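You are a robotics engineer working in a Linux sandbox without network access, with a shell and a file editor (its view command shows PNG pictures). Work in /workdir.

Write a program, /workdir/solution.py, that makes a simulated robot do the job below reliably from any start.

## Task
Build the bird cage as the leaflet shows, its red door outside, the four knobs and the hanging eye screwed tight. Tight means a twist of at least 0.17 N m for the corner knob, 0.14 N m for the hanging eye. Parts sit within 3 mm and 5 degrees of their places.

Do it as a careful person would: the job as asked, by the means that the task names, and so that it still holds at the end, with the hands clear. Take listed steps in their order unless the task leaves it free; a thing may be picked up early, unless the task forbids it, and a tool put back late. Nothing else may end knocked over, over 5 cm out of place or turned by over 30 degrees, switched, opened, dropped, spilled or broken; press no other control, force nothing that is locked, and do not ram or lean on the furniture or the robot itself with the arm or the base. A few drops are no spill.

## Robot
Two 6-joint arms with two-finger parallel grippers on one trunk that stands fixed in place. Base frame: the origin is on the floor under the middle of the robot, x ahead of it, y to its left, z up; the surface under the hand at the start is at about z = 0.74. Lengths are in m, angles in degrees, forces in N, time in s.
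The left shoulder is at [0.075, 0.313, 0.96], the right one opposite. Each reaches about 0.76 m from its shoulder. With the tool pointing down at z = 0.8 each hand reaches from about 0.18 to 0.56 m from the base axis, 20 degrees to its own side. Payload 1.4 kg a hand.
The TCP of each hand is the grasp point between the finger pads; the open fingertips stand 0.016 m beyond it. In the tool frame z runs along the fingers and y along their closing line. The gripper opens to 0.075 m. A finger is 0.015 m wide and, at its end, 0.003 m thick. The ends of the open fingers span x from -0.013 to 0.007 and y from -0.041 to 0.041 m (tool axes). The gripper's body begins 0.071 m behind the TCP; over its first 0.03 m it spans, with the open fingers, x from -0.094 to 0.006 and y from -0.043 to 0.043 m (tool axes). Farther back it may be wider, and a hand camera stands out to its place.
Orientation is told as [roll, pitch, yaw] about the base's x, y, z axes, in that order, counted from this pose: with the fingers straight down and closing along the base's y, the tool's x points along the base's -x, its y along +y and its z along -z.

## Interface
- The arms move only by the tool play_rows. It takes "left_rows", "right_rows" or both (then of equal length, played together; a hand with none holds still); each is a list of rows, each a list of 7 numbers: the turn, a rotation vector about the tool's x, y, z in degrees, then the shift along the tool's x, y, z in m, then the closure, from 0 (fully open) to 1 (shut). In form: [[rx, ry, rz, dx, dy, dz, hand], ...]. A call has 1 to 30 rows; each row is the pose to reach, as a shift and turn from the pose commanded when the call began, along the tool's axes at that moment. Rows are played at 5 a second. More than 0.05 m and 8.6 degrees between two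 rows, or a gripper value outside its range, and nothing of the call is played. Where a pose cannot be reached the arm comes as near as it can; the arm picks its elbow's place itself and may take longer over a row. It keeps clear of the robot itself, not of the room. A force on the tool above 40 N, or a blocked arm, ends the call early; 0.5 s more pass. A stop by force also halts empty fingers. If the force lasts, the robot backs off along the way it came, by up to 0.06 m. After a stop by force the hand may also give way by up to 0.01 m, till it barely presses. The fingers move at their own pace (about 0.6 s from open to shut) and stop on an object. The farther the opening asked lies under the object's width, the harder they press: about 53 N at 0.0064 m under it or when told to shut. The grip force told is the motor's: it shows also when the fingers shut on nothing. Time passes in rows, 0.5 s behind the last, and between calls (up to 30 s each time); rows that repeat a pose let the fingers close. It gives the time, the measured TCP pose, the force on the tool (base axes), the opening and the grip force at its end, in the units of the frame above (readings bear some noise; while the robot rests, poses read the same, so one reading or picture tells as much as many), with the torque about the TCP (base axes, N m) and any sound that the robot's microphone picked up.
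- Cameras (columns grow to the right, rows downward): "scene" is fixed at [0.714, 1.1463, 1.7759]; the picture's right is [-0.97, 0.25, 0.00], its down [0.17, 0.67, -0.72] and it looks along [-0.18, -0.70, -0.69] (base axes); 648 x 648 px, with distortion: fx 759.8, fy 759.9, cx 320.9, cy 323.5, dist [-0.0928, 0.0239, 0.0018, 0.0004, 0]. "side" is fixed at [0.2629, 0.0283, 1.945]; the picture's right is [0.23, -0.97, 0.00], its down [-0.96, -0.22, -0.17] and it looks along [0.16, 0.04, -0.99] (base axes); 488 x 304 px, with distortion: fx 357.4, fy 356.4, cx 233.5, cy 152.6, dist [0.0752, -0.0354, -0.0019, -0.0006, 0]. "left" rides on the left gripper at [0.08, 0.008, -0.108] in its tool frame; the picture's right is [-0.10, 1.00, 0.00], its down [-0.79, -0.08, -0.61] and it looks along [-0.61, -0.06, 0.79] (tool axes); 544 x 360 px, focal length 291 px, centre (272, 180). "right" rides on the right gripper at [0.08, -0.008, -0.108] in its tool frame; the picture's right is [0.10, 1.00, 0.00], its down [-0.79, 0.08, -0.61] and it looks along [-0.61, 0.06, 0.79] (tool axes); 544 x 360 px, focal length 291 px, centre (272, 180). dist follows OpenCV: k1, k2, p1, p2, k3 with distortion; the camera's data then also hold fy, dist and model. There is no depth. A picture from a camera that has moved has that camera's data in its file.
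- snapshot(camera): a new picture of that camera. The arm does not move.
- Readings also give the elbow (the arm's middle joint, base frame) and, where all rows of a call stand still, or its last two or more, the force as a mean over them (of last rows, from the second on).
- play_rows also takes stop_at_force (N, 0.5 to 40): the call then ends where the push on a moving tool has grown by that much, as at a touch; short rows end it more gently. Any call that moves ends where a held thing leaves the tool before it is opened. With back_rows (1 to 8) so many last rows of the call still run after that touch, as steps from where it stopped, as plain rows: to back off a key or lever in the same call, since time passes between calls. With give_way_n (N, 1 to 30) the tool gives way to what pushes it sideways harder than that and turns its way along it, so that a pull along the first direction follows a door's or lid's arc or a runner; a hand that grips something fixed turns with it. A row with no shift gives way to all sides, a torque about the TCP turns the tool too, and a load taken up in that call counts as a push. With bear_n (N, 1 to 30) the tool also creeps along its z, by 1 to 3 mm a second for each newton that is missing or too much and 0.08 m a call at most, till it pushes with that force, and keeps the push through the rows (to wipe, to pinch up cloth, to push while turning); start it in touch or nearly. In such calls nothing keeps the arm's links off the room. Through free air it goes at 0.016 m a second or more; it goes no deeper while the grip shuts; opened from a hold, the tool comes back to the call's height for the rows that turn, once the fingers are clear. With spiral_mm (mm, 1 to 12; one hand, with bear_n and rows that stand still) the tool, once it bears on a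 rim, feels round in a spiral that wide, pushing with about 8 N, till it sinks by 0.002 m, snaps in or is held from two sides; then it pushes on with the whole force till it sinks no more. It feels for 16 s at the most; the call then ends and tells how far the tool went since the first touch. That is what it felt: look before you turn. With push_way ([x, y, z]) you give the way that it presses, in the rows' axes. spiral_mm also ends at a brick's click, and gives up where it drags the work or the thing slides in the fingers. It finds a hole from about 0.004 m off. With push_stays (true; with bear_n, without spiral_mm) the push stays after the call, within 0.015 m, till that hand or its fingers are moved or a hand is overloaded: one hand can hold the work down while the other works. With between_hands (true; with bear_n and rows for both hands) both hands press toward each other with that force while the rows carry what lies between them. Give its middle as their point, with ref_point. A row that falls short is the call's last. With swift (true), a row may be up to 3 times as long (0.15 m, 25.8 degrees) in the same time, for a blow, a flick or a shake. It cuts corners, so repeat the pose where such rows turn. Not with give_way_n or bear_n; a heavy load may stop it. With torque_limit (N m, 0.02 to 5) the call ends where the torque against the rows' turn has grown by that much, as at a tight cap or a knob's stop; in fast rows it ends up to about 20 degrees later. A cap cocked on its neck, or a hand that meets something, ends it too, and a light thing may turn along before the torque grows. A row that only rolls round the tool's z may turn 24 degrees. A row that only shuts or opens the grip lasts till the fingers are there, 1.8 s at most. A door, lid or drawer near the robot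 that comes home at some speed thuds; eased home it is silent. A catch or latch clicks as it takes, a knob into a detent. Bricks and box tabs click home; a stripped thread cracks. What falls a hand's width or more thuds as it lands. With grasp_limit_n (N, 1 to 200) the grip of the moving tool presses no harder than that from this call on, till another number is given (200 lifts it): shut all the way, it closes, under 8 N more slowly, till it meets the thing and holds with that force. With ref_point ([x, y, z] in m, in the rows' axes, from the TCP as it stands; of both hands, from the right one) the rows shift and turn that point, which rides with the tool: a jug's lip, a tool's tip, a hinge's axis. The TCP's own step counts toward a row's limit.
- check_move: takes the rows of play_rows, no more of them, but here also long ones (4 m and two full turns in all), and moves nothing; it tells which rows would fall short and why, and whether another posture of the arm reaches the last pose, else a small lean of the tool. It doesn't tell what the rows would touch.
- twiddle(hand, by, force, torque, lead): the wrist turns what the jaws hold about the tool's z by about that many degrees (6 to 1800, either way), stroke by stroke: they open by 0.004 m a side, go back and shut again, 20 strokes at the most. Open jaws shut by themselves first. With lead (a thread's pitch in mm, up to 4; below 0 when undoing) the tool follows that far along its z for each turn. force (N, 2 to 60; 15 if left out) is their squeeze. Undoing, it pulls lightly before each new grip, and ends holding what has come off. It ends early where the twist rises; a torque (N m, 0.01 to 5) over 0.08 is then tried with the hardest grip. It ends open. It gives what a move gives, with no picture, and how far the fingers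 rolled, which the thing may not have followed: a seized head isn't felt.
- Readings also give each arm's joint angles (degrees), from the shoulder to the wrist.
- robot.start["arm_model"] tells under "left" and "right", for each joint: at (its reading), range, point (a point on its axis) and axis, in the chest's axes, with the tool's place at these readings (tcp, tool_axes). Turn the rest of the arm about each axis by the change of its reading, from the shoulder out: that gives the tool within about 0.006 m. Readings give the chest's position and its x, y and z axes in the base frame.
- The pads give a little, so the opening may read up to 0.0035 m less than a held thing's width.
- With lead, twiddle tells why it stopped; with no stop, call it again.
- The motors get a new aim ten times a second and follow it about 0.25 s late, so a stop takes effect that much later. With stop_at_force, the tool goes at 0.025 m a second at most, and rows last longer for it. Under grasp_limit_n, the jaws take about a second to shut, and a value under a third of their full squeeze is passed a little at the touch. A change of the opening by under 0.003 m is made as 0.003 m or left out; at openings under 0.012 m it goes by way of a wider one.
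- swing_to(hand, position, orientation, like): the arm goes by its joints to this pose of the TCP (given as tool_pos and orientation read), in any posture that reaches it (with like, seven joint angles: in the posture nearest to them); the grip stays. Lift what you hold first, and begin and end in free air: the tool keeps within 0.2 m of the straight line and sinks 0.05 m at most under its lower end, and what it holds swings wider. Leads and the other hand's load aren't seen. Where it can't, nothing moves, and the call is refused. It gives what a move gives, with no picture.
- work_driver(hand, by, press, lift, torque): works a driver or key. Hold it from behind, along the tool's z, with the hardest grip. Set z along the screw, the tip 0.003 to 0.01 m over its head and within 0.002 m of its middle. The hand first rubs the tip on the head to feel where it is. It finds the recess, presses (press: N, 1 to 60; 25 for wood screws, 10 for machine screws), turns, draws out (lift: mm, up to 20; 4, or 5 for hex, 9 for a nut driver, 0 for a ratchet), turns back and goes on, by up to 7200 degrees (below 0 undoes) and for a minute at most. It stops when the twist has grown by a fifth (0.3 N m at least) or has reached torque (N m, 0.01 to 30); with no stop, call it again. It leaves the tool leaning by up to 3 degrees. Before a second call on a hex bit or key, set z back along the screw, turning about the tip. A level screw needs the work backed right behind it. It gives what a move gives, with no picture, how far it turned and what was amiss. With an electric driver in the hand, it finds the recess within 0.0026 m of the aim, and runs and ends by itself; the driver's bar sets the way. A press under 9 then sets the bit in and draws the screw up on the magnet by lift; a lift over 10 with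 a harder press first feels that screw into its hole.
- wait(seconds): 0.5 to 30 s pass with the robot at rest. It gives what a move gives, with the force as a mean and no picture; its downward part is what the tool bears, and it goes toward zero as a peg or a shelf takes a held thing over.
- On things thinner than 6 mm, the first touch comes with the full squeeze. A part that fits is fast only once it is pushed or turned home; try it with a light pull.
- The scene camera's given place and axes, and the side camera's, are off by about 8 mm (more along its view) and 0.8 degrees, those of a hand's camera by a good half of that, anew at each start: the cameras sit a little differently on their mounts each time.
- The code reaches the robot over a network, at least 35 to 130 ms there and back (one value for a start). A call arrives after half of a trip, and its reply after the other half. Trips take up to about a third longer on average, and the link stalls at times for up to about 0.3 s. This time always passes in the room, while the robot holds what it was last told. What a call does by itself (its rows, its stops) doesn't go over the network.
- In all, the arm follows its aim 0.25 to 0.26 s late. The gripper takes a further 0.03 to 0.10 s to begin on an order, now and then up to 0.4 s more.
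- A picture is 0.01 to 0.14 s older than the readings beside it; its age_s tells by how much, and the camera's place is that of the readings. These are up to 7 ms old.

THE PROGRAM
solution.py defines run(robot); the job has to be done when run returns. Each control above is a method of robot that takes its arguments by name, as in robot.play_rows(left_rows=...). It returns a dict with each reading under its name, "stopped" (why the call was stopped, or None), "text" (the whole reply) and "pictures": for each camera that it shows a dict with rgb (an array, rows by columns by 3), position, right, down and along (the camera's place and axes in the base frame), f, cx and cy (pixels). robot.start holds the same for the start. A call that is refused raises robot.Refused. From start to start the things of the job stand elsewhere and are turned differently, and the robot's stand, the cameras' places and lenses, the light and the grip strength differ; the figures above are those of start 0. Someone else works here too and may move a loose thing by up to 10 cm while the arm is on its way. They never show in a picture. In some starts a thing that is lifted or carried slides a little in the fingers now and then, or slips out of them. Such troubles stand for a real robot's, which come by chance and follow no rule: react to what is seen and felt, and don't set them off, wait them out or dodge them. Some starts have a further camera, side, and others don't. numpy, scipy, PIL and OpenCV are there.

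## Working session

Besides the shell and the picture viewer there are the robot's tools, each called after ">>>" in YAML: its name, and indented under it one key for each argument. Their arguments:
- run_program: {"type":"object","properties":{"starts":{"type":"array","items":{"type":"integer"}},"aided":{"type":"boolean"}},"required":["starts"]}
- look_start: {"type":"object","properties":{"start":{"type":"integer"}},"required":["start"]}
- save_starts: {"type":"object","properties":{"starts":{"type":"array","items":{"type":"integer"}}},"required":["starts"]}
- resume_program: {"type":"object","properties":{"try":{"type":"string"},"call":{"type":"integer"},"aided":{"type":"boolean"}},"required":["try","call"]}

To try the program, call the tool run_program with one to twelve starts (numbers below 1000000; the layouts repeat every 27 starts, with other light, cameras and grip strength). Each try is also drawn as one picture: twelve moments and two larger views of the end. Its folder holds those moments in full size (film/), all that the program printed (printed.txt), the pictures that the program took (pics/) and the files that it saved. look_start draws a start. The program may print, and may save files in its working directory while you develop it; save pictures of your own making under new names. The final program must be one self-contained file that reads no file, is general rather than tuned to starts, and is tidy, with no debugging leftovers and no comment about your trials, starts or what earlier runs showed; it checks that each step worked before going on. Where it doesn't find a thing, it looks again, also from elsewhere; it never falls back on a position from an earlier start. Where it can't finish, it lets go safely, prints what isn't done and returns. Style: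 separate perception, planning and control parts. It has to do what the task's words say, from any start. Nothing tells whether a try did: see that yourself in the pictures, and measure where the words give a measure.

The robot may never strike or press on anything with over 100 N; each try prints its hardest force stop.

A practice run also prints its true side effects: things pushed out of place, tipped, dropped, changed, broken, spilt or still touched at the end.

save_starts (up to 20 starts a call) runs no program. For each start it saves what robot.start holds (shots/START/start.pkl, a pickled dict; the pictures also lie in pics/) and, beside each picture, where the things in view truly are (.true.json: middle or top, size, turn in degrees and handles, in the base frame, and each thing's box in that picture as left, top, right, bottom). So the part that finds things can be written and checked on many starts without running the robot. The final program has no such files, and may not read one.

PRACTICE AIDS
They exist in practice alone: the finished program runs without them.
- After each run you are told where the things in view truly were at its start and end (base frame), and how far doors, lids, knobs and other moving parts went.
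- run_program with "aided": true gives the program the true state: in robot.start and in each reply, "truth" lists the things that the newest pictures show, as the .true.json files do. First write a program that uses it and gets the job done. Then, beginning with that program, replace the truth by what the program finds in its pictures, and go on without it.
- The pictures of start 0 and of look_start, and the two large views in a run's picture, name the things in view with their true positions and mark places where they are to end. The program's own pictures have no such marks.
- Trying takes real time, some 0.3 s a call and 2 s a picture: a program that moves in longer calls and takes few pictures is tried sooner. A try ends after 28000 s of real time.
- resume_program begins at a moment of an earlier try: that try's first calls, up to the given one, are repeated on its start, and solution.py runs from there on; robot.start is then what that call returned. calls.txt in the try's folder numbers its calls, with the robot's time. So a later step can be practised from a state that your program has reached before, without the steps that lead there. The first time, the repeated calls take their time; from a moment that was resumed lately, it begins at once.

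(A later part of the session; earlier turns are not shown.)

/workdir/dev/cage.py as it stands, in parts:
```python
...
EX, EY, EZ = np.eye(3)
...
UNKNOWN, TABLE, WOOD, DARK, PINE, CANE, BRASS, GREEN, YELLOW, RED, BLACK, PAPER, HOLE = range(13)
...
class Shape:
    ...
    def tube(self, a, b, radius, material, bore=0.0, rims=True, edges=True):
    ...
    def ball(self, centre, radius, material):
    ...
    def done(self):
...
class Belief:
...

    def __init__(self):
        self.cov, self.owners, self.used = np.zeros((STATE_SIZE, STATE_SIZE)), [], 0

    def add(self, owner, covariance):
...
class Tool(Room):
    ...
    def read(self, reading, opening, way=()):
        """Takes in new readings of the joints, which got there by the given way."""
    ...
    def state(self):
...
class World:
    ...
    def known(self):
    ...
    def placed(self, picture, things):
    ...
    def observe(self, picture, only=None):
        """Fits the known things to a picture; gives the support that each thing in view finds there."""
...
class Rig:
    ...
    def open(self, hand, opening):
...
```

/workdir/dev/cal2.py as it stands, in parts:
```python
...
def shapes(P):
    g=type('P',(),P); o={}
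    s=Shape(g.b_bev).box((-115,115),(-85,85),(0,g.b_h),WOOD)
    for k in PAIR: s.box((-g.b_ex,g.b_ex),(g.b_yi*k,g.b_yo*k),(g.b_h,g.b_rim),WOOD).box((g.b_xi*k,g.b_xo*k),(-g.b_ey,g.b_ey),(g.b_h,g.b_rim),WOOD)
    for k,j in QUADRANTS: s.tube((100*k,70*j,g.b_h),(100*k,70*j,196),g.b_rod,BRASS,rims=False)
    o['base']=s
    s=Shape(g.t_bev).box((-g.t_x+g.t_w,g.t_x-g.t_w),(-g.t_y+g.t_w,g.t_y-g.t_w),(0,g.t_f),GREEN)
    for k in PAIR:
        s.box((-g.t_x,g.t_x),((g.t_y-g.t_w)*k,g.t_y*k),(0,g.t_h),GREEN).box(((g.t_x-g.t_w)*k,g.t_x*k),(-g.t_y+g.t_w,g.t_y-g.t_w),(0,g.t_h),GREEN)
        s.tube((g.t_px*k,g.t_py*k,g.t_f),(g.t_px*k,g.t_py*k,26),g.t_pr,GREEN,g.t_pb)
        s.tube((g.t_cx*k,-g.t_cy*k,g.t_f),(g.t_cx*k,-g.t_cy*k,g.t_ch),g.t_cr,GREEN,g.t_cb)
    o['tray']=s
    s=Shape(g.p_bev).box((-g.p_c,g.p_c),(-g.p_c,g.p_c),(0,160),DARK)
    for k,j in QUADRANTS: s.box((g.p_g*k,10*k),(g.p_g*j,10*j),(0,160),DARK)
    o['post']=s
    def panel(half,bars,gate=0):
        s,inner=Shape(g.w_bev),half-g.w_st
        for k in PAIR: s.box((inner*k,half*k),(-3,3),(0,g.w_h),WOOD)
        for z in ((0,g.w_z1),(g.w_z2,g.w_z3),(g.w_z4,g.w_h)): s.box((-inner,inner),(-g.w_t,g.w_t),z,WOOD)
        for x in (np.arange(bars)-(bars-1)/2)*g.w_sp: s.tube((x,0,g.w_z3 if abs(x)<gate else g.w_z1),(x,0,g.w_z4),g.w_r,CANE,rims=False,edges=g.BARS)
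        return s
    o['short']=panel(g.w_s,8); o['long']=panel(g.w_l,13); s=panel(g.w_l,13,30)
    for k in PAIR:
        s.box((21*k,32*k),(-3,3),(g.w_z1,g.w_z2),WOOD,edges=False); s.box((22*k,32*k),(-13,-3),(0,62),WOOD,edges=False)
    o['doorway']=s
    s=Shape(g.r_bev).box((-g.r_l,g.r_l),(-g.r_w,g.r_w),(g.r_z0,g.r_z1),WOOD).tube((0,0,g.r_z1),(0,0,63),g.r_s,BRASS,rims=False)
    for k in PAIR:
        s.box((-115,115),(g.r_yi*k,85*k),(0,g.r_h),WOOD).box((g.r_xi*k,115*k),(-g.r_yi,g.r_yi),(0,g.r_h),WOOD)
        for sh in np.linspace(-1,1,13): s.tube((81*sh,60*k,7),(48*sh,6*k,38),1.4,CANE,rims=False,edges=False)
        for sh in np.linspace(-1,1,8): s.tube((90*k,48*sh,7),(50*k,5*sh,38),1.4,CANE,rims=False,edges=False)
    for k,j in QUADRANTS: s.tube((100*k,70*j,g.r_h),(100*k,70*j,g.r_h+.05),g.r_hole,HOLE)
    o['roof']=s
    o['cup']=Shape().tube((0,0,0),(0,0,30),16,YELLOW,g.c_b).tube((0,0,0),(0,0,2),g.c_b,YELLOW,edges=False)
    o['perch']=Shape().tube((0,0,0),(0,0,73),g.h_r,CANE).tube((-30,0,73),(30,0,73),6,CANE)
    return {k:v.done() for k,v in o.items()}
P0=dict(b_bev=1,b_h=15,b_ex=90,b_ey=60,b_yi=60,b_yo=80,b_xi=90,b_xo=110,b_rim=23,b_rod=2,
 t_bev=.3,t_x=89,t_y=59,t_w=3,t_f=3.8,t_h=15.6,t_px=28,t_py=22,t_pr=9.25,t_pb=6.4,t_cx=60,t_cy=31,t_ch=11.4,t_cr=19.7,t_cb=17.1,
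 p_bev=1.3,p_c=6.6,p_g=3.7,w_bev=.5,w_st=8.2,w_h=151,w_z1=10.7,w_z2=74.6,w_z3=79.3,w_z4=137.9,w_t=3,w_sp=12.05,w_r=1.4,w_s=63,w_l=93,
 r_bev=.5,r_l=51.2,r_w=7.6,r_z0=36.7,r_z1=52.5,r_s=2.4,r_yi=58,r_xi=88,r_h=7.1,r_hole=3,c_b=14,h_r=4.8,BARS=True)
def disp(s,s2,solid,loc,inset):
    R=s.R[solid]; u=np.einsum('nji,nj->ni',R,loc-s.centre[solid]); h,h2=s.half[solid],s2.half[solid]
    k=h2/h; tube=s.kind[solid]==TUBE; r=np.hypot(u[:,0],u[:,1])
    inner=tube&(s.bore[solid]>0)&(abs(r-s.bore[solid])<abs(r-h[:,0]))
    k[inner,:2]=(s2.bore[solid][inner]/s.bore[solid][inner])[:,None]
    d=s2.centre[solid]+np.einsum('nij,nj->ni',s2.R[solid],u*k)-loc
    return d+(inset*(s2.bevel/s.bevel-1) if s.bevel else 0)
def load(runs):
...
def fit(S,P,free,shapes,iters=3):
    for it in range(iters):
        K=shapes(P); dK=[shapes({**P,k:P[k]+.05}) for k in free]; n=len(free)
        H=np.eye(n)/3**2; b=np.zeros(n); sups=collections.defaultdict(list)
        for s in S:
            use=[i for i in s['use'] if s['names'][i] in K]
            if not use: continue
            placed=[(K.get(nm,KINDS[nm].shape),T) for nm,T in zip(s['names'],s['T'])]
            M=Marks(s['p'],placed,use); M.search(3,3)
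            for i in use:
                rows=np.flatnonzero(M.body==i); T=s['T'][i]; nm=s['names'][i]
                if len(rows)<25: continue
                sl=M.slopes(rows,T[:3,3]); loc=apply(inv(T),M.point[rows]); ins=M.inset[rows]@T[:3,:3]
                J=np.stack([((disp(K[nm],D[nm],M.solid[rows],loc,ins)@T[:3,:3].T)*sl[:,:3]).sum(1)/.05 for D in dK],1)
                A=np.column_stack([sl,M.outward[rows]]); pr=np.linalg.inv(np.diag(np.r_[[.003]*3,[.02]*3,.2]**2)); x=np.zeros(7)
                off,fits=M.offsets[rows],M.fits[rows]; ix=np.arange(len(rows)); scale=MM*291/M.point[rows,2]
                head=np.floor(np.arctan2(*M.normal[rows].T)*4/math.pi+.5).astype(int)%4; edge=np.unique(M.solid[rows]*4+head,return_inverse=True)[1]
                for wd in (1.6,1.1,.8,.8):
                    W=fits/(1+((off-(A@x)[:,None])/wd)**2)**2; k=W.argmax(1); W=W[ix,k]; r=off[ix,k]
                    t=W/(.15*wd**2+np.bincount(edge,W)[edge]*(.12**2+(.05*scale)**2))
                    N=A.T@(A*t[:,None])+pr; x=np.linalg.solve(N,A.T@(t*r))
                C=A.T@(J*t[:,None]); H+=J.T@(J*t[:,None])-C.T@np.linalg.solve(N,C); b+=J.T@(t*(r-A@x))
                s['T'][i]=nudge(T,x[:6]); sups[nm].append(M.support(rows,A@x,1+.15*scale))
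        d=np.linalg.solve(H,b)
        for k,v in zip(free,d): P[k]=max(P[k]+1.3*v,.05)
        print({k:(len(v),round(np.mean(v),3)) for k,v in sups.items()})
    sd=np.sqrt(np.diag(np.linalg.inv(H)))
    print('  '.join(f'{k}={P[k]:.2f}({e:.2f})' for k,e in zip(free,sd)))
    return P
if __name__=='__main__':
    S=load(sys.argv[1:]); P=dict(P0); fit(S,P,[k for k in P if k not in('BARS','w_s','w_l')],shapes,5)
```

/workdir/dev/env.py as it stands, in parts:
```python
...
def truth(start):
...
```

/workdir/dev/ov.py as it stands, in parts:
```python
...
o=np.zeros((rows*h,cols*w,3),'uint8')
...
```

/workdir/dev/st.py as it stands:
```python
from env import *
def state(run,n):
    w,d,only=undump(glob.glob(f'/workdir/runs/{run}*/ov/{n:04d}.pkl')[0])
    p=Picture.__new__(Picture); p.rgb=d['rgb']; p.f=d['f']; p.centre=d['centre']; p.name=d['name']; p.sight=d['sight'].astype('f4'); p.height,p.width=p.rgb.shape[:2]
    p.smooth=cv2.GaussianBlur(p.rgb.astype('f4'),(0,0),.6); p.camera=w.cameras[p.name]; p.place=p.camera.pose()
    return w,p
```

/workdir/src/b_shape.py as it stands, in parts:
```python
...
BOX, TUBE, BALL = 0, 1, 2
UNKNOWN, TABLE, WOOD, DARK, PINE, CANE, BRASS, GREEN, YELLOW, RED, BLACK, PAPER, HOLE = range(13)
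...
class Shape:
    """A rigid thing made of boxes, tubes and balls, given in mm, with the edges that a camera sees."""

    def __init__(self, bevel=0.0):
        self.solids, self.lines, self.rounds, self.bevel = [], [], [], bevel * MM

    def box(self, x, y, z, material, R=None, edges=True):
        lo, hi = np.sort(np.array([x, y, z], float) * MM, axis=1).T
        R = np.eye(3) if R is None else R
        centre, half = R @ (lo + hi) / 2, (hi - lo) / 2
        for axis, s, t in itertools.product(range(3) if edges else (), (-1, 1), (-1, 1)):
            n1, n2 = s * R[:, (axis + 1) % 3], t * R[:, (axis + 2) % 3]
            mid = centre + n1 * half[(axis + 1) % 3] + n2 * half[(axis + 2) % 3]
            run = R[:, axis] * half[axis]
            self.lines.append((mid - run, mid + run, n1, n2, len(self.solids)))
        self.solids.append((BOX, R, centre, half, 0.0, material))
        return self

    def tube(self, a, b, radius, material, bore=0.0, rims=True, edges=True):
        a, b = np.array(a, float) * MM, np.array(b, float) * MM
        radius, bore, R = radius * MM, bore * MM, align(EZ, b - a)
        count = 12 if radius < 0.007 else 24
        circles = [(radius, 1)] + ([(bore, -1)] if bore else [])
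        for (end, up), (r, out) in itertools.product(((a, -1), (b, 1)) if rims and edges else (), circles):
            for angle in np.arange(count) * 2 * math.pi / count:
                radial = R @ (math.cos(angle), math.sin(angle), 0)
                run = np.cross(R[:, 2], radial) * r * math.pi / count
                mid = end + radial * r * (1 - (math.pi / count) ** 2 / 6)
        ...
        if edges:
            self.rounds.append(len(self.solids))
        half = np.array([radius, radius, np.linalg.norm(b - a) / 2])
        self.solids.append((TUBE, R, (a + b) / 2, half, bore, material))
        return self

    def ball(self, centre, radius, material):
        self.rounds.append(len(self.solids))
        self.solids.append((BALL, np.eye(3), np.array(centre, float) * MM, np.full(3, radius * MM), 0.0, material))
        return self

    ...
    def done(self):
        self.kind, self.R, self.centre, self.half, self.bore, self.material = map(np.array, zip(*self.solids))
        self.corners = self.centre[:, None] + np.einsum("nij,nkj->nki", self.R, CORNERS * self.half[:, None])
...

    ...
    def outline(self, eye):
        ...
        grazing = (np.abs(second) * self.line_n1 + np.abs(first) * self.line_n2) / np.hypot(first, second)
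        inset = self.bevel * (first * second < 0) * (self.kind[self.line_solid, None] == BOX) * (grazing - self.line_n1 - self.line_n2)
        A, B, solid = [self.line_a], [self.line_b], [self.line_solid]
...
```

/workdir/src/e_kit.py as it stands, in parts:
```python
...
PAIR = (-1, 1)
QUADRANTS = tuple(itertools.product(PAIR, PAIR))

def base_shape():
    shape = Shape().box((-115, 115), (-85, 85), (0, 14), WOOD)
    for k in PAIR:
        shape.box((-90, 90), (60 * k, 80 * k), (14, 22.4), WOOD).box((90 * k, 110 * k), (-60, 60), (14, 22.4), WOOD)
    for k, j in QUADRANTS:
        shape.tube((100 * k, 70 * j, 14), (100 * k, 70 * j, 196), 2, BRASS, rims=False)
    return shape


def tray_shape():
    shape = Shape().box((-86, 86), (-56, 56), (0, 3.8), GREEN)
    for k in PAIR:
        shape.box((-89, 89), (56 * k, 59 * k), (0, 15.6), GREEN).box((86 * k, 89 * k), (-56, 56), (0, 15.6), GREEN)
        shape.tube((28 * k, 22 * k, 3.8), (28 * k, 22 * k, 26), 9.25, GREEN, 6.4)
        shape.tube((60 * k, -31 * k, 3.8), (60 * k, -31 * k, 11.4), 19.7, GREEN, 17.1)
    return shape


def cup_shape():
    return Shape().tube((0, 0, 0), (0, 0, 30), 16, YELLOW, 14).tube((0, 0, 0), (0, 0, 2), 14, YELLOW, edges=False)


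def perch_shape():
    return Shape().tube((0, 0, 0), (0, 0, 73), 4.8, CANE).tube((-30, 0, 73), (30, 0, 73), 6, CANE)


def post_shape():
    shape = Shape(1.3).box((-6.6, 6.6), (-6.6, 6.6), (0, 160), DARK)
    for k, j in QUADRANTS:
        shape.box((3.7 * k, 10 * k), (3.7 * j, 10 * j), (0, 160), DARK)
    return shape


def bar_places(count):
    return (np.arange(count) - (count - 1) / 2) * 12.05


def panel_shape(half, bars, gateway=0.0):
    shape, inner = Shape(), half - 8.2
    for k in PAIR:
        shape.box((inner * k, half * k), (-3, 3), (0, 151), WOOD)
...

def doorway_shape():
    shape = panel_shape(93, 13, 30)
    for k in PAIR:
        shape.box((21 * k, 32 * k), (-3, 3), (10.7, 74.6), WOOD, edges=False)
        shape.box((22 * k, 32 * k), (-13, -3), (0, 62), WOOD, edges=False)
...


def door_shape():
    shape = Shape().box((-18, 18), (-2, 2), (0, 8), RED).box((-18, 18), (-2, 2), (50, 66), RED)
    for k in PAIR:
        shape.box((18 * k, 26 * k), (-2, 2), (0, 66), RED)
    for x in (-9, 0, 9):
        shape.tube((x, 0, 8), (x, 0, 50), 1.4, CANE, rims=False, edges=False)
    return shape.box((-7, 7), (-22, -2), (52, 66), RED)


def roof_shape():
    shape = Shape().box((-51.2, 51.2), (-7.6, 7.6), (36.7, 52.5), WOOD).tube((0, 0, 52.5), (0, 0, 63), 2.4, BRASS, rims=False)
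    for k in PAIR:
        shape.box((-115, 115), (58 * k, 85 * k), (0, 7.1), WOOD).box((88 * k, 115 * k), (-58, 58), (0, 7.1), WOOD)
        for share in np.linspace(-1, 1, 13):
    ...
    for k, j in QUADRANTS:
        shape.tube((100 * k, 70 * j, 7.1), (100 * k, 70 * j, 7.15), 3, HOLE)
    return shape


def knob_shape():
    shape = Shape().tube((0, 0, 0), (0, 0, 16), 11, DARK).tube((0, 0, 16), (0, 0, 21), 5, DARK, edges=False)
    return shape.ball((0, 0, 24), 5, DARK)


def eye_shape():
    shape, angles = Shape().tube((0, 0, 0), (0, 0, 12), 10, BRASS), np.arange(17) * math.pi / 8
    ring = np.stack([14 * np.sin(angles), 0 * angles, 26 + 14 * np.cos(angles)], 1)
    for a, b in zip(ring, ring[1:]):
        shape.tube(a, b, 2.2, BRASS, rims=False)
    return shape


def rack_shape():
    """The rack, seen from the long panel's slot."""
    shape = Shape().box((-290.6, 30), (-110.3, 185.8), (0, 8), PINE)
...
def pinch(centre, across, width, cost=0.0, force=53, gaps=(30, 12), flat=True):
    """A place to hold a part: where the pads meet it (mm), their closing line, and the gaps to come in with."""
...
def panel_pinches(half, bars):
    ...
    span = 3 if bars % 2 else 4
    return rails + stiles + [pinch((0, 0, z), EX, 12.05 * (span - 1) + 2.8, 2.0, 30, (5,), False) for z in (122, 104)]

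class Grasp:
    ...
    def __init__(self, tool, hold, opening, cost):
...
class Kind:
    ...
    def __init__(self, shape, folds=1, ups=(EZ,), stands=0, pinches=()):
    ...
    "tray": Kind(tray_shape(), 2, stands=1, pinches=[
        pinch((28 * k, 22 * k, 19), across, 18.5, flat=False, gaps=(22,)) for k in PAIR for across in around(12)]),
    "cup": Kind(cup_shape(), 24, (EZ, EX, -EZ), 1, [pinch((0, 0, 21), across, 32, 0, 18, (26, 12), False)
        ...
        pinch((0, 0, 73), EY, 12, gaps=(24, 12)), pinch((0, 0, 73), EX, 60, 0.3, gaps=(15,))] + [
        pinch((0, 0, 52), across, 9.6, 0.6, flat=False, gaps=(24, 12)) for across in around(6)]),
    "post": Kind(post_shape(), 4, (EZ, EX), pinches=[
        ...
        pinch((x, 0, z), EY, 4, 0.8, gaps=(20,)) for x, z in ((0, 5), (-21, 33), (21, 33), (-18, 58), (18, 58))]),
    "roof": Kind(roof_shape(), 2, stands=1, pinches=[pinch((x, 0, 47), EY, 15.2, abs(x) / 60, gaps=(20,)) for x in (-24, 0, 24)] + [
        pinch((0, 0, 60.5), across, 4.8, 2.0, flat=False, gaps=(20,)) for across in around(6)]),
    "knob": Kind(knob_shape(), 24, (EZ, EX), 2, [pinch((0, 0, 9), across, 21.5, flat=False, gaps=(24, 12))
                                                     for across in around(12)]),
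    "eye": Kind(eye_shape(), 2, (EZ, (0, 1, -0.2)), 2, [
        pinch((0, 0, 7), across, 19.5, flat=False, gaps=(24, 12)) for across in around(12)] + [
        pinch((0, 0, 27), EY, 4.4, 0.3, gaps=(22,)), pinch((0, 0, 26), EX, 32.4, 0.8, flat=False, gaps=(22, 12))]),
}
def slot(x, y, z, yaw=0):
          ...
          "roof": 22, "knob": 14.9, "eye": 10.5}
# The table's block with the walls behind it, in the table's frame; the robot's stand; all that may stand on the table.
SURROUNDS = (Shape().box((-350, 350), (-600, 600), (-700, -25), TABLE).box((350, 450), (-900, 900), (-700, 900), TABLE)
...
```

View /workdir/tmp/a.png

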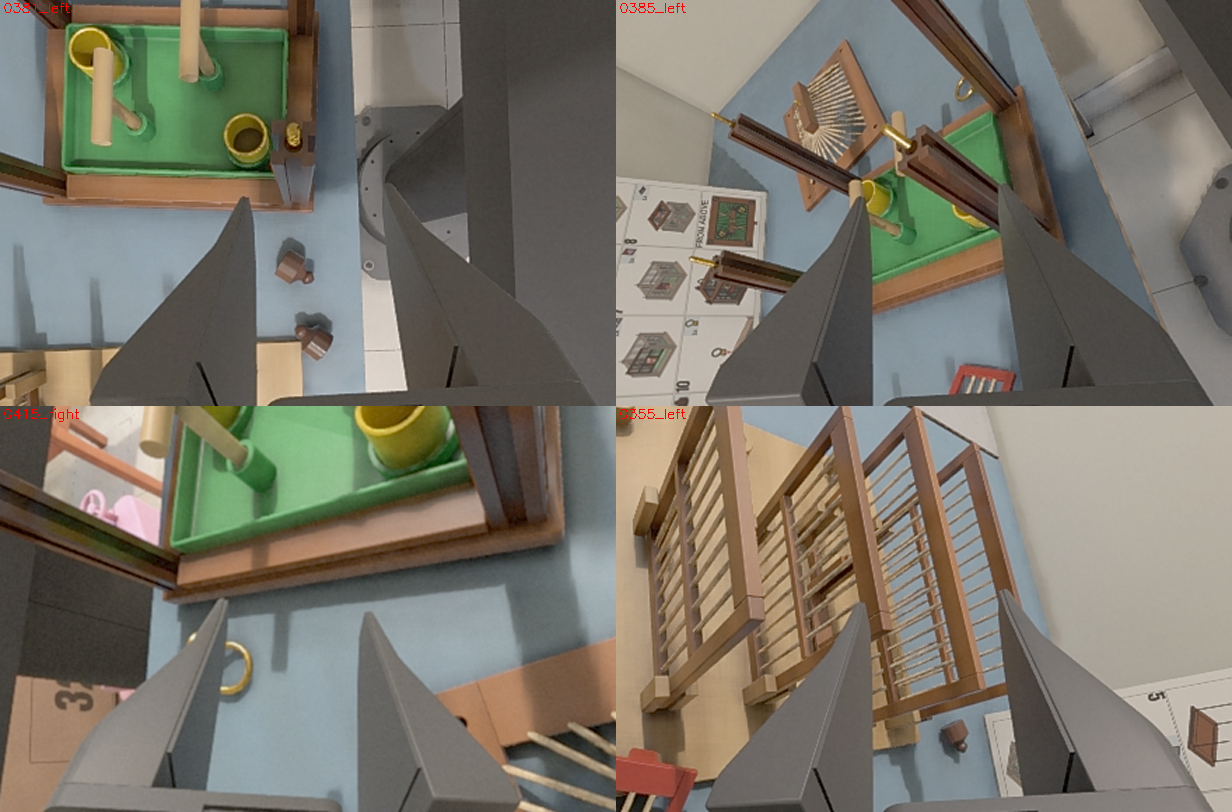

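```bash
cd /workdir; python - <<'E'
p='src/b_shape.py'; s=open(p).read()
s=s.replace('''    def __init__(self, bevel=0.0):
        self.solids, self.lines, self.rounds, self.bevel = [], [], [], bevel * MM
''','''    def __init__(self):
        self.solids, self.lines, self.rounds = [], [], []
''')
s=s.replace("def box(self, x, y, z, material, R=None, edges=True):","def box(self, x, y, z, material, R=None, edges=True, bevel=0.5):")
s=s.replace("(BOX, R, centre, half, 0.0, material)","(BOX, R, centre, half, 0.0, material, bevel * MM)")
s=s.replace("(TUBE, R, (a + b) / 2, half, bore, material)","(TUBE, R, (a + b) / 2, half, bore, material, 0.0)")
s=s.replace("np.full(3, radius * MM), 0.0, material))","np.full(3, radius * MM), 0.0, material, 0.0))")
s=s.replace("self.half, self.bore, self.material = map(","self.half, self.bore, self.material, self.bevel = map(")
s=s.replace("self.bevel * (first * second < 0) * (self.kind[self.line_solid, None] == BOX) * (","self.bevel[self.line_solid, None] * (first * second < 0) * (")
open(p,'w').write(s)
p='src/e_kit.py'; s=open(p).read()
s=s.replace("Shape(1.3)","Shape()"); open(p,'w').write(s)
p='dev/cal2.py'; s=open(p).read()
s=s.replace("Shape(g.b_bev).box((-115,115),(-85,85),(0,g.b_h),WOOD)","Shape().box((-115,115),(-85,85),(g.b_z0,g.b_h),WOOD,bevel=g.b_bev)")
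s=s.replace("(g.b_h,g.b_rim),WOOD)","(g.b_h,g.b_rim),WOOD,bevel=g.b_rb)").replace("Shape(g.t_bev)","Shape()").replace("Shape(g.p_bev)","Shape()").replace("Shape(g.w_bev)","Shape()").replace("Shape(g.r_bev)","Shape()")
s=s.replace("(g.p_g*j,10*j),(0,160),DARK)","(g.p_g*j,10*j),(0,160),DARK,bevel=g.p_bev)")
s=s.replace("(inset*(s2.bevel/s.bevel-1) if s.bevel else 0)","inset*((s2.bevel[solid]+1e-9)/(s.bevel[solid]+1e-9)-1)[:,None]")
s=s.replace("P0=dict(b_bev=1,","P0=dict(b_z0=1,b_rb=.8,b_bev=2,").replace("t_bev=.3,","").replace("w_bev=.5,","").replace("r_bev=.5,","")
s=s.replace("('BARS','w_s','w_l')","('BARS','w_s','w_l','b_h')")
s=s.replace("P[k]=max(P[k]+1.3*v,.05)","P[k]=max(P[k]+1.3*v,.05 if 'z0' not in k else -9)")
open(p,'w').write(s)
E
cd dev; python cal2.py 020 021 022 2>&1 | tail -2 | sed 's/np.float64//g'
```

```text
{'post': (134, (0.467)), 'short': (55, (0.353)), 'long': (41, (0.441)), 'doorway': (42, (0.37)), 'base': (53, (0.502)), 'tray': (35, (0.458)), 'cup': (46, (0.42)), 'perch': (63, (0.604)), 'roof': (38, (0.528))}
b_z0=2.50(0.22)  b_rb=1.64(0.26)  b_bev=2.54(0.28)  b_ex=89.60(0.10)  b_ey=59.55(0.13)  b_yi=59.95(0.10)  b_yo=80.28(0.08)  b_xi=89.45(0.41)  b_xo=109.88(0.12)  b_rim=23.49(0.16)  b_rod=2.10(0.03)  t_x=89.06(0.17)  t_y=59.03(0.11)  t_w=3.25(0.07)  t_f=4.92(0.24)  t_h=16.68(0.22)  t_px=27.88(0.10)  t_py=22.01(0.09)  t_pr=9.75(0.08)  t_pb=6.58(0.12)  t_cx=59.78(0.12)  t_cy=30.75(0.09)  t_ch=11.20(0.28)  t_cr=20.17(0.09)  t_cb=16.81(0.10)  p_bev=1.51(0.07)  p_c=6.51(0.07)  p_g=3.26(0.03)  w_st=8.30(0.04)  w_h=151.48(0.12)  w_z1=11.35(0.10)  w_z2=74.51(0.11)  w_z3=79.76(0.11)  w_z4=138.04(0.12)  w_t=3.09(0.02)  w_sp=12.06(0.00)  w_r=1.27(0.01)  r_l=51.35(0.09)  r_w=7.46(0.05)  r_z0=36.54(0.19)  r_z1=53.06(0.14)  r_s=2.04(0.13)  r_yi=57.99(0.08)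  r_xi=87.84(0.08)  r_h=7.39(0.10)  r_hole=3.12(0.05)  c_b=13.65(0.09)  h_r=5.04(0.03)
```

```bash
cd /workdir/dev; python ov.py 022 s1 c3 398 401 403 407 421 423 425 427 371
```

```text
(no output)
```

View /workdir/tmp/a.png

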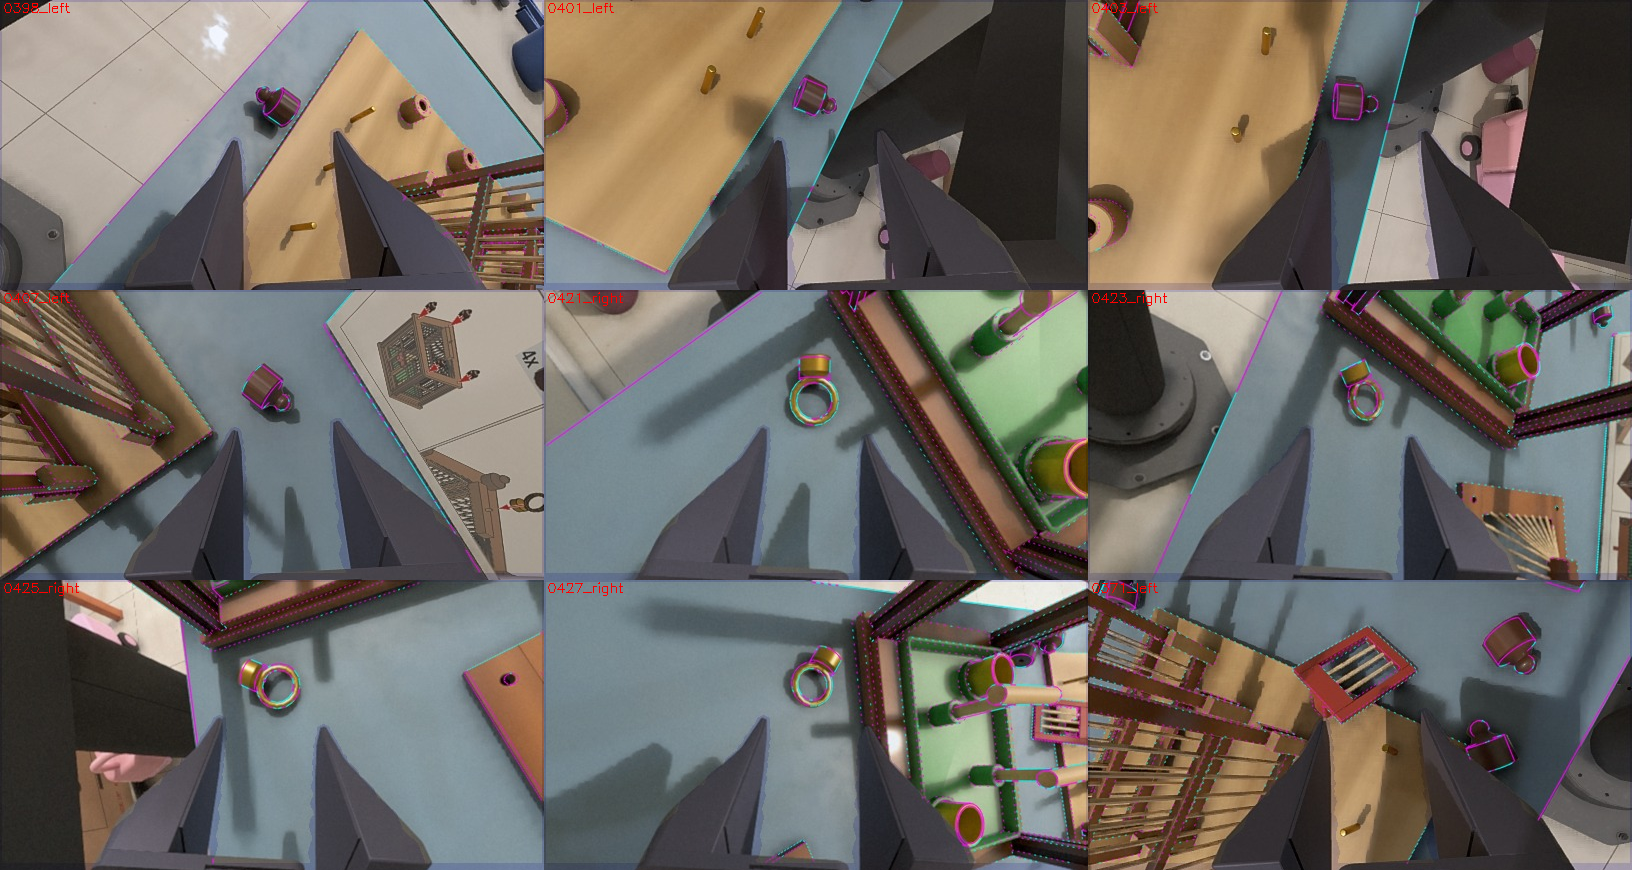

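```bash
cd /workdir/dev; python ov.py 022 s4 c5 r398:245,70,315,140 r401:235,62,305,132 r403:230,70,300,140 r407:232,62,302,132 r371:385,20,455,90 r421:232,58,308,138 r423:238,60,312,138 r425:230,65,306,140 r427:236,58,310,135 r429:236,58,310,135
```

```text
(no output)
```

View /workdir/tmp/a.png

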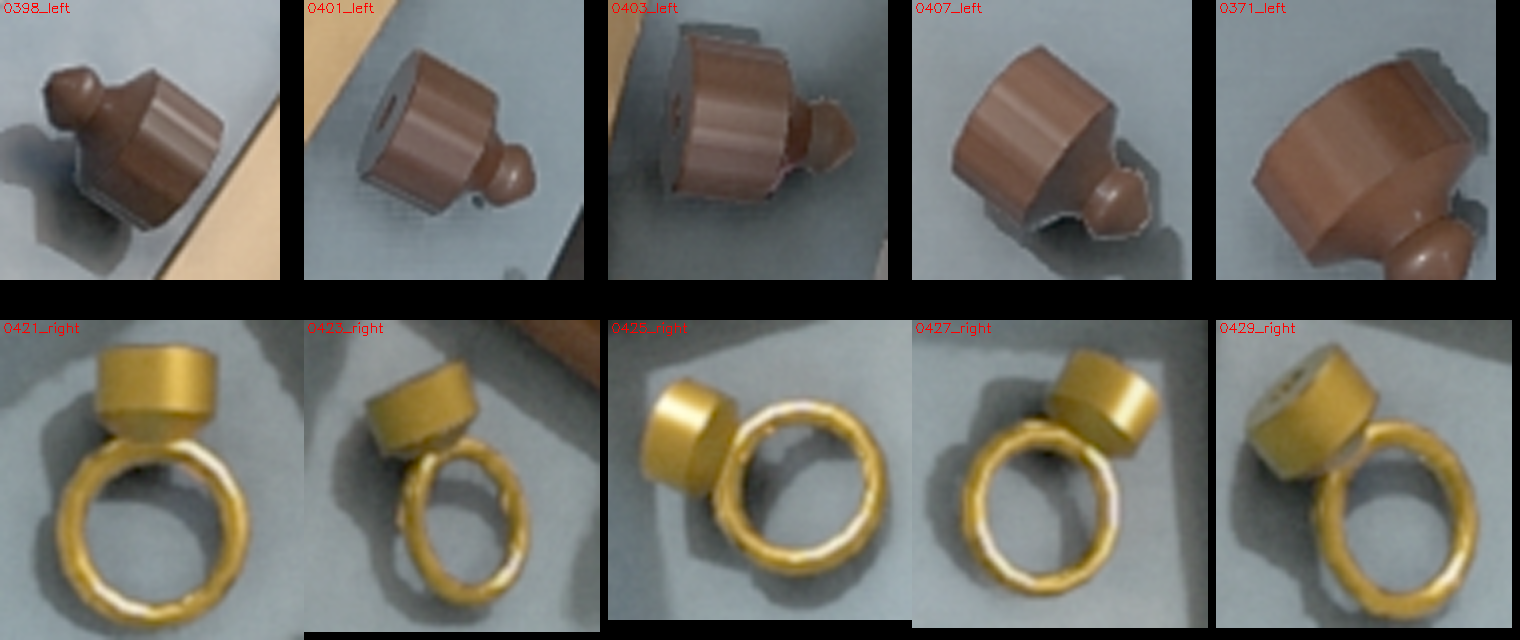

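```bash
cd /workdir; dev/L 015 120 | grep -n "route\| at " | head; python - <<'E'
p='src/e_kit.py'; s=open(p).read()
a=s.index('def base_shape'); b=s.index('def doorway_shape')
s=s[:a]+'''def base_shape():
    shape = Shape().box((-115, 115), (-85, 85), (2.5, 15), WOOD, bevel=2.5).box((-105, 105), (-75, 75), (0, 2.5), WOOD, edges=False)
    for k in PAIR:
        shape.box((-89.7, 89.7), (60 * k, 80.2 * k), (15, 23.4), WOOD, bevel=1.5)
        shape.box((89.7 * k, 110 * k), (-59.7, 59.7), (15, 23.4), WOOD, bevel=1.5)
    for k, j in QUADRANTS:
        shape.tube((100 * k, 70 * j, 15), (100 * k, 70 * j, 196), 2.1, BRASS, rims=False)
    return shape


def tray_shape():
    shape = Shape().box((-85.8, 85.8), (-55.8, 55.8), (0, 4.5), GREEN)
    for k in PAIR:
        shape.box((-89, 89), (55.8 * k, 59 * k), (0, 16.4), GREEN).box((85.8 * k, 89 * k), (-55.8, 55.8), (0, 16.4), GREEN)
        shape.tube((28 * k, 22 * k, 4.5), (28 * k, 22 * k, 26), 9.7, GREEN, 6.6)
        shape.tube((60 * k, -31 * k, 4.5), (60 * k, -31 * k, 11.1), 20.1, GREEN, 16.9)
    return shape


def cup_shape():
    return Shape().tube((0, 0, 0), (0, 0, 30), 16, YELLOW, 13.7).tube((0, 0, 0), (0, 0, 2), 13.7, YELLOW, edges=False)


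def perch_shape():
    return Shape().tube((0, 0, 0), (0, 0, 73), 5, CANE).tube((-30, 0, 73), (30, 0, 73), 6, CANE)


def post_shape():
    shape = Shape().box((-6.5, 6.5), (-6.5, 6.5), (0, 160), DARK)
    for k, j in QUADRANTS:
        shape.box((3.3 * k, 10 * k), (3.3 * j, 10 * j), (0, 160), DARK, bevel=1.5)
    return shape


def bar_places(count):
    return (np.arange(count) - (count - 1) / 2) * 12.06


def panel_shape(half, bars, gateway=0.0):
    shape, inner = Shape(), half - 8.3
    for k in PAIR:
        shape.box((inner * k, half * k), (-3, 3), (0, 151.4), WOOD)
    for z in ((0, 11.3), (74.5, 79.7), (138, 151.4)):
        shape.box((-inner, inner), (-3, 3), z, WOOD)
    for x in bar_places(bars):
        shape.tube((x, 0, 79.7 if abs(x) < gateway else 11.3), (x, 0, 138), 1.3, CANE, rims=False, edges=False)
    return shape


'''+s[b:]
s=s.replace("(10.7, 74.6), WOOD","(11.3, 74.5), WOOD")
s=s.replace("Shape().box((-51.2, 51.2), (-7.6, 7.6), (36.7, 52.5), WOOD).tube((0, 0, 52.5), (0, 0, 63), 2.4, BRASS, rims=False)","Shape().box((-51.3, 51.3), (-7.5, 7.5), (36.6, 53), WOOD).tube((0, 0, 53), (0, 0, 63), 2.1, BRASS, rims=False)")
s=s.replace("(0, 7.1), WOOD","(0, 7.3), WOOD").replace("(100 * k, 70 * j, 7.1), (100 * k, 70 * j, 7.15), 3, HOLE","(100 * k, 70 * j, 7.3), (100 * k, 70 * j, 7.35), 3.1, HOLE")
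a=s.index('SEATS = '); b=s.index("# The table's block")
s=s[:a]+'''SEATS = {"tray": [slot(0, 0, 15)], "cup": [slot(60 * k, -31 * k, 19) for k in PAIR],
         "perch": [slot(28 * k, 22 * k, 19, 90) for k in PAIR], "post": [slot(100 * k, 70 * j, 15) for k, j in QUADRANTS],
         "short": [slot(100 * k, 0, 23.2, 90) for k in PAIR], "long": [slot(0, 70, 23.2)], "doorway": [slot(0, -70, 23.2)],
         "door": [slot(0, -75.5, 31)], "roof": [slot(0, 0, 175)], "eye": [slot(0, 0, 228)],
         "knob": [slot(100 * k, 70 * j, 182.3) for k, j in QUADRANTS]}
# How far above its seat a part first meets what guides it there, in mm.
MOUTHS = {"tray": 8.4, "cup": 7.1, "perch": 22, "post": 181, "short": 151.8, "long": 151.8, "doorway": 151.8, "door": 54,
          "roof": 21, "knob": 13.7, "eye": 10}
'''+s[b:]
s=s.replace("across, 18.5, flat=False","across, 19.4, flat=False").replace("across, 9.6, 0.6","across, 10, 0.6").replace("EY, 15.2,","EY, 15,").replace("12.05 * (span - 1) + 2.8","12.06 * (span - 1) + 2.6")
open(p,'w').write(s)
E
cat > dev/cal3.py <<'E'
from cal2 import *
def shapes(P):
    g=type('P',(),P); o={}
    o['knob']=Shape().tube((0,0,0),(0,0,g.k_h),g.k_r,DARK).tube((0,0,g.k_h),(0,0,g.k_h+2.5),9,DARK,edges=False).tube((0,0,g.k_h),(0,0,g.k_z),4.5,DARK,edges=False).ball((0,0,g.k_z),g.k_b,DARK)
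    s,an=Shape().tube((0,0,0),(0,0,g.e_h),g.e_r,BRASS).tube((0,0,g.e_h),(0,0,g.e_h+3),6.5,BRASS,edges=False),np.arange(17)*math.pi/8
    ring=np.stack([g.e_R*np.sin(an),0*an,g.e_z+g.e_R*np.cos(an)],1)
    for a,b in zip(ring,ring[1:]): s.tube(a,b,g.e_w,BRASS,rims=False)
    o['eye']=s
    s=Shape().box((-g.d_i,g.d_i),(-g.d_t,g.d_t),(0,g.d_z1),RED).box((-g.d_i,g.d_i),(-g.d_t,g.d_t),(g.d_z2,g.d_h),RED)
    for k in PAIR: s.box((g.d_i*k,26*k),(-g.d_t,g.d_t),(0,g.d_h),RED)
    for x in (-g.d_s,0,g.d_s): s.tube((x,0,g.d_z1),(x,0,g.d_z2),1.3,CANE,rims=False)
    o['door']=s.box((-g.d_hw,g.d_hw),(-g.d_hy,-g.d_t),(g.d_h0,g.d_h1),RED)
    return {k:v.done() for k,v in o.items()}
P=dict(k_r=12,k_h=16,k_z=26,k_b=5.5,e_r=10,e_h=10,e_R=14,e_z=27,e_w=2.3,d_i=18,d_t=2,d_z1=8,d_z2=50,d_h=66,d_s=9,d_hw=7,d_hy=22,d_h0=52,d_h1=65.9)
import cal2
def load(runs):
    S=[]
    for r in runs:
        for f in sorted(glob.glob(f'/workdir/runs/{r}*/ov/*.pkl')):
            w,p=state(r,int(f[-8:-4]))
            if p.name not in HANDS: continue
            sup=w.observe(p); th=w.known(); T=[T for _,T in w.placed(p,th)]
            S.append(dict(p=p,names=[t.name.split()[0] for t in th],T=T,use=[i for i,t in enumerate(th) if sup.get(t,0)>.16 and T[i][2,3]<.27],tag=(r,f[-8:-4])))
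    return S
S=load(['021','022']); fit(S,P,[k for k in P if k not in('k_r','e_r')],shapes,8)
E
cd dev; python cal3.py | tail -2; python ov.py 022 s3 c4 r369:220,50,330,150 r371:195,35,345,150 r374:220,50,330,150 r377:220,50,330,150
```

```text
1:[23 0s 1r] route knob 3 3.8 l[0,0,9]p15>table
4:[31 69s 10r] route knob 3 2.4 l[0,0,9]p15>table
7:[38 84s 14r] at [0.1 -1.0 -0.2 | -0.1 0.1 0.3]
12:[46 95s 20r] route eye 1.7 r[0,0,7]p19>table
15:[52 106s 23r] at [1.9 -0.6 0.8 | 0.1 0.3 0.2]
33:    cost, legs = self.planner.route(thing, goals, hands, liking)
35:  File "/workdir/dev/cage.py", line 1687, in route
{'knob': (21, np.float64(0.473)), 'door': (11, np.float64(0.476)), 'eye': (8, np.float64(0.495))}
k_h=15.17(0.07)  k_z=24.46(0.08)  k_b=5.60(0.03)  e_h=9.53(0.11)  e_R=14.31(0.06)  e_z=28.29(0.12)  e_w=2.11(0.04)  d_i=19.03(0.07)  d_t=2.24(0.08)  d_z1=8.26(0.12)  d_z2=50.15(0.19)  d_h=66.20(0.21)  d_s=9.52(0.04)  d_hw=6.72(0.11)  d_hy=21.60(0.43)  d_h0=52.27(2.99)  d_h1=65.08(0.21)
```

View /workdir/tmp/a.png

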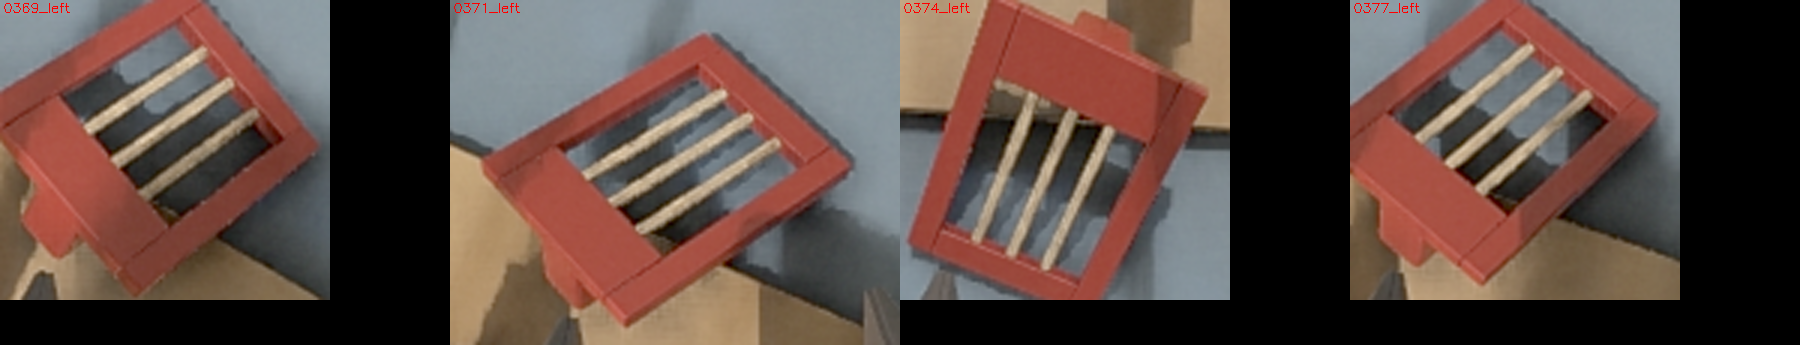

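```bash
cd /workdir; python - <<'E'
p='src/e_kit.py'; s=open(p).read()
a=s.index('def door_shape'); b=s.index('def roof_shape')
s=s[:a]+'''def door_shape():
    shape = Shape().box((-19, 19), (-2.1, 2.1), (0, 8.2), RED).box((-19, 19), (-2.1, 2.1), (50, 66), RED)
    for k in PAIR:
        shape.box((19 * k, 26 * k), (-2.1, 2.1), (0, 66), RED)
    for x in (-9.5, 0, 9.5):
        shape.tube((x, 0, 8.2), (x, 0, 50), 1.3, CANE, rims=False)
    return shape.box((-6.8, 6.8), (-22, -2.1), (52, 65), RED)


'''+s[b:]
a=s.index('def knob_shape'); b=s.index('def rack_shape')
s=s[:a]+'''def knob_shape():
    shape = Shape().tube((0, 0, 0), (0, 0, 15.2), 12, DARK).tube((0, 0, 15.2), (0, 0, 17.7), 9, DARK, edges=False)
    return shape.tube((0, 0, 17.7), (0, 0, 24), 4.5, DARK, edges=False).ball((0, 0, 24.5), 5.6, DARK)


def eye_shape():
    shape = Shape().tube((0, 0, 0), (0, 0, 9.5), 10, BRASS).tube((0, 0, 9.5), (0, 0, 12.5), 6.5, BRASS, edges=False)
    angles = np.arange(17) * math.pi / 8
    ring = np.stack([14.3 * np.sin(angles), 0 * angles, 28.3 + 14.3 * np.cos(angles)], 1)
    for a, b in zip(ring, ring[1:]):
        shape.tube(a, b, 2.1, BRASS, rims=False)
    return shape


'''+s[b:]
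s=s.replace("pinch((0, 0, 9), across, 21.5,","pinch((0, 0, 8), across, 23.6,").replace("pinch((0, 0, 7), across, 19.5,","pinch((0, 0, 5), across, 20,")
s=s.replace("pinch((0, 0, 27), EY, 4.4, 0.3, gaps=(22,)), pinch((0, 0, 26), EX, 32.4,","pinch((0, 0, 28), EY, 4.2, 0.3, gaps=(22,)), pinch((0, 0, 28.3), EX, 32.8,")
open(p,'w').write(s)
E
cat dev/routes.py; cd dev; python - <<'E'
from env import *
import collections
R=[]
for s in range(27):
    T=truth(s); l=[t for n,t in T if n=='long'][0]; R.append((s,l['centre'][0],l['centre'][1],l['yaw']))
print(R)
E
```

```text
from env import *
def trial(rack,bx,by,yaw,verbose=False):
    w,P=ideal(rack); base=w.put('base',flat_pose(bx,by,yaw*DEG)); out=[]; tot=0
    for h,t in w.tools.items(): t.read(home(t.arm),.075)
    def go(name,start=None):
        nonlocal tot
        t=w.things[name]; kind=name.split()[0]
        if start is not None: w.put(name,start)
        taken=[o.local for o in w.all(kind) if o.fitted]
        locs=[s@tw for s in SEATS[kind] if all(np.linalg.norm(s[:3,3]-u[:3,3])>.02 for u in taken) for tw in t.kind.twins[::max(1,len(t.kind.twins)//4)]]
        if kind in('post','short'):
            far=max(locs,key=lambda l:np.linalg.norm((base.pose()@l)[:2,3]-(.06,.3)))
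            locs=[l for l in locs if np.linalg.norm(l[:3,3]-far[:3,3])<.01]
        goals=[Site(base.pose()@l,MOUTHS[kind]*MM+.025,'seat') if MOUTHS[kind]>20 and kind!='perch' else P.site(t,base.pose()@l) for l in locs]
        c,legs=P.route(t,goals)
        l=locs[[g is legs[-1][1] for g in goals].index(True)] if legs else locs[0]
        w.put(name,l,base).fitted=True; tot+=min(c,20); out.append(f"{name.replace(' ','')}:{c:.1f}"+('*'*(len(legs)-1) if legs else ''))
        if verbose: print(name,round(c,1),show(legs),flush=True)
    w.put('tray',SEATS['tray'][0],base).fitted=True
    for k in (0,1): w.put(f'cup {k+1}',SEATS['cup'][k],base).fitted=True
    for n in ('post 1','post 2','post 3','post 4'): w.things[n].known=True
    for n in ('perch 1','perch 2','post 1','post 2','post 3','post 4','short 1','short 2'): go(n)
    w.things['doorway'].known=False; go('long'); w.things['doorway'].known=True; go('doorway')
    go('door',flat_pose(.42,-.3,1.)@KINDS['door'].rests[0])
    print(rack,bx,by,yaw,f'{tot:.0f}',' '.join(out),flush=True)
if __name__=='__main__':
    if len(sys.argv)>2: a=[float(v) for v in sys.argv[1:]]; trial(a[:2],*a[2:],verbose=True)
    else:
      for rack in ((.68,.33),(.58,.28),(.68,.43)) if sys.argv[1]=='a' else ((.63,.43),(.68,.23),(.63,.28)):
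        for by,yaw in ((0,180),(.05,180),(.1,180),(0,-165),(.05,-165)):
            if by<rack[1]-.21: trial(rack,round(max(.39,rack[0]-.245+(.015 if yaw!=180 else 0)),3),by,yaw)
[(0, 0.63, 0.43, -90.0), (1, 0.63, 0.38, -90.0), (2, 0.63, 0.28, -90.0), (3, 0.63, 0.33, -90.0), (4, 0.58, 0.33, -90.0), (5, 0.58, 0.28, -90.0), (6, 0.63, 0.23, -90.0), (7, 0.58, 0.33, -90.0), (8, 0.58, 0.38, -90.0), (9, 0.63, 0.28, -90.0), (10, 0.68, 0.23, -90.0), (11, 0.68, 0.38, -90.0), (12, 0.58, 0.33, -90.0), (13, 0.68, 0.33, -90.0), (14, 0.58, 0.33, -90.0), (15, 0.63, 0.43, -90.0), (16, 0.68, 0.23, -90.0), (17, 0.63, 0.28, -90.0), (18, 0.63, 0.28, -90.0), (19, 0.63, 0.28, -90.0), (20, 0.58, 0.33, -90.0), (21, 0.63, 0.28, -90.0), (22, 0.68, 0.23, -90.0), (23, 0.68, 0.28, -90.0), (24, 0.63, 0.38, -90.0), (25, 0.63, 0.38, -90.0), (26, 0.63, 0.38, -90.0)]
```

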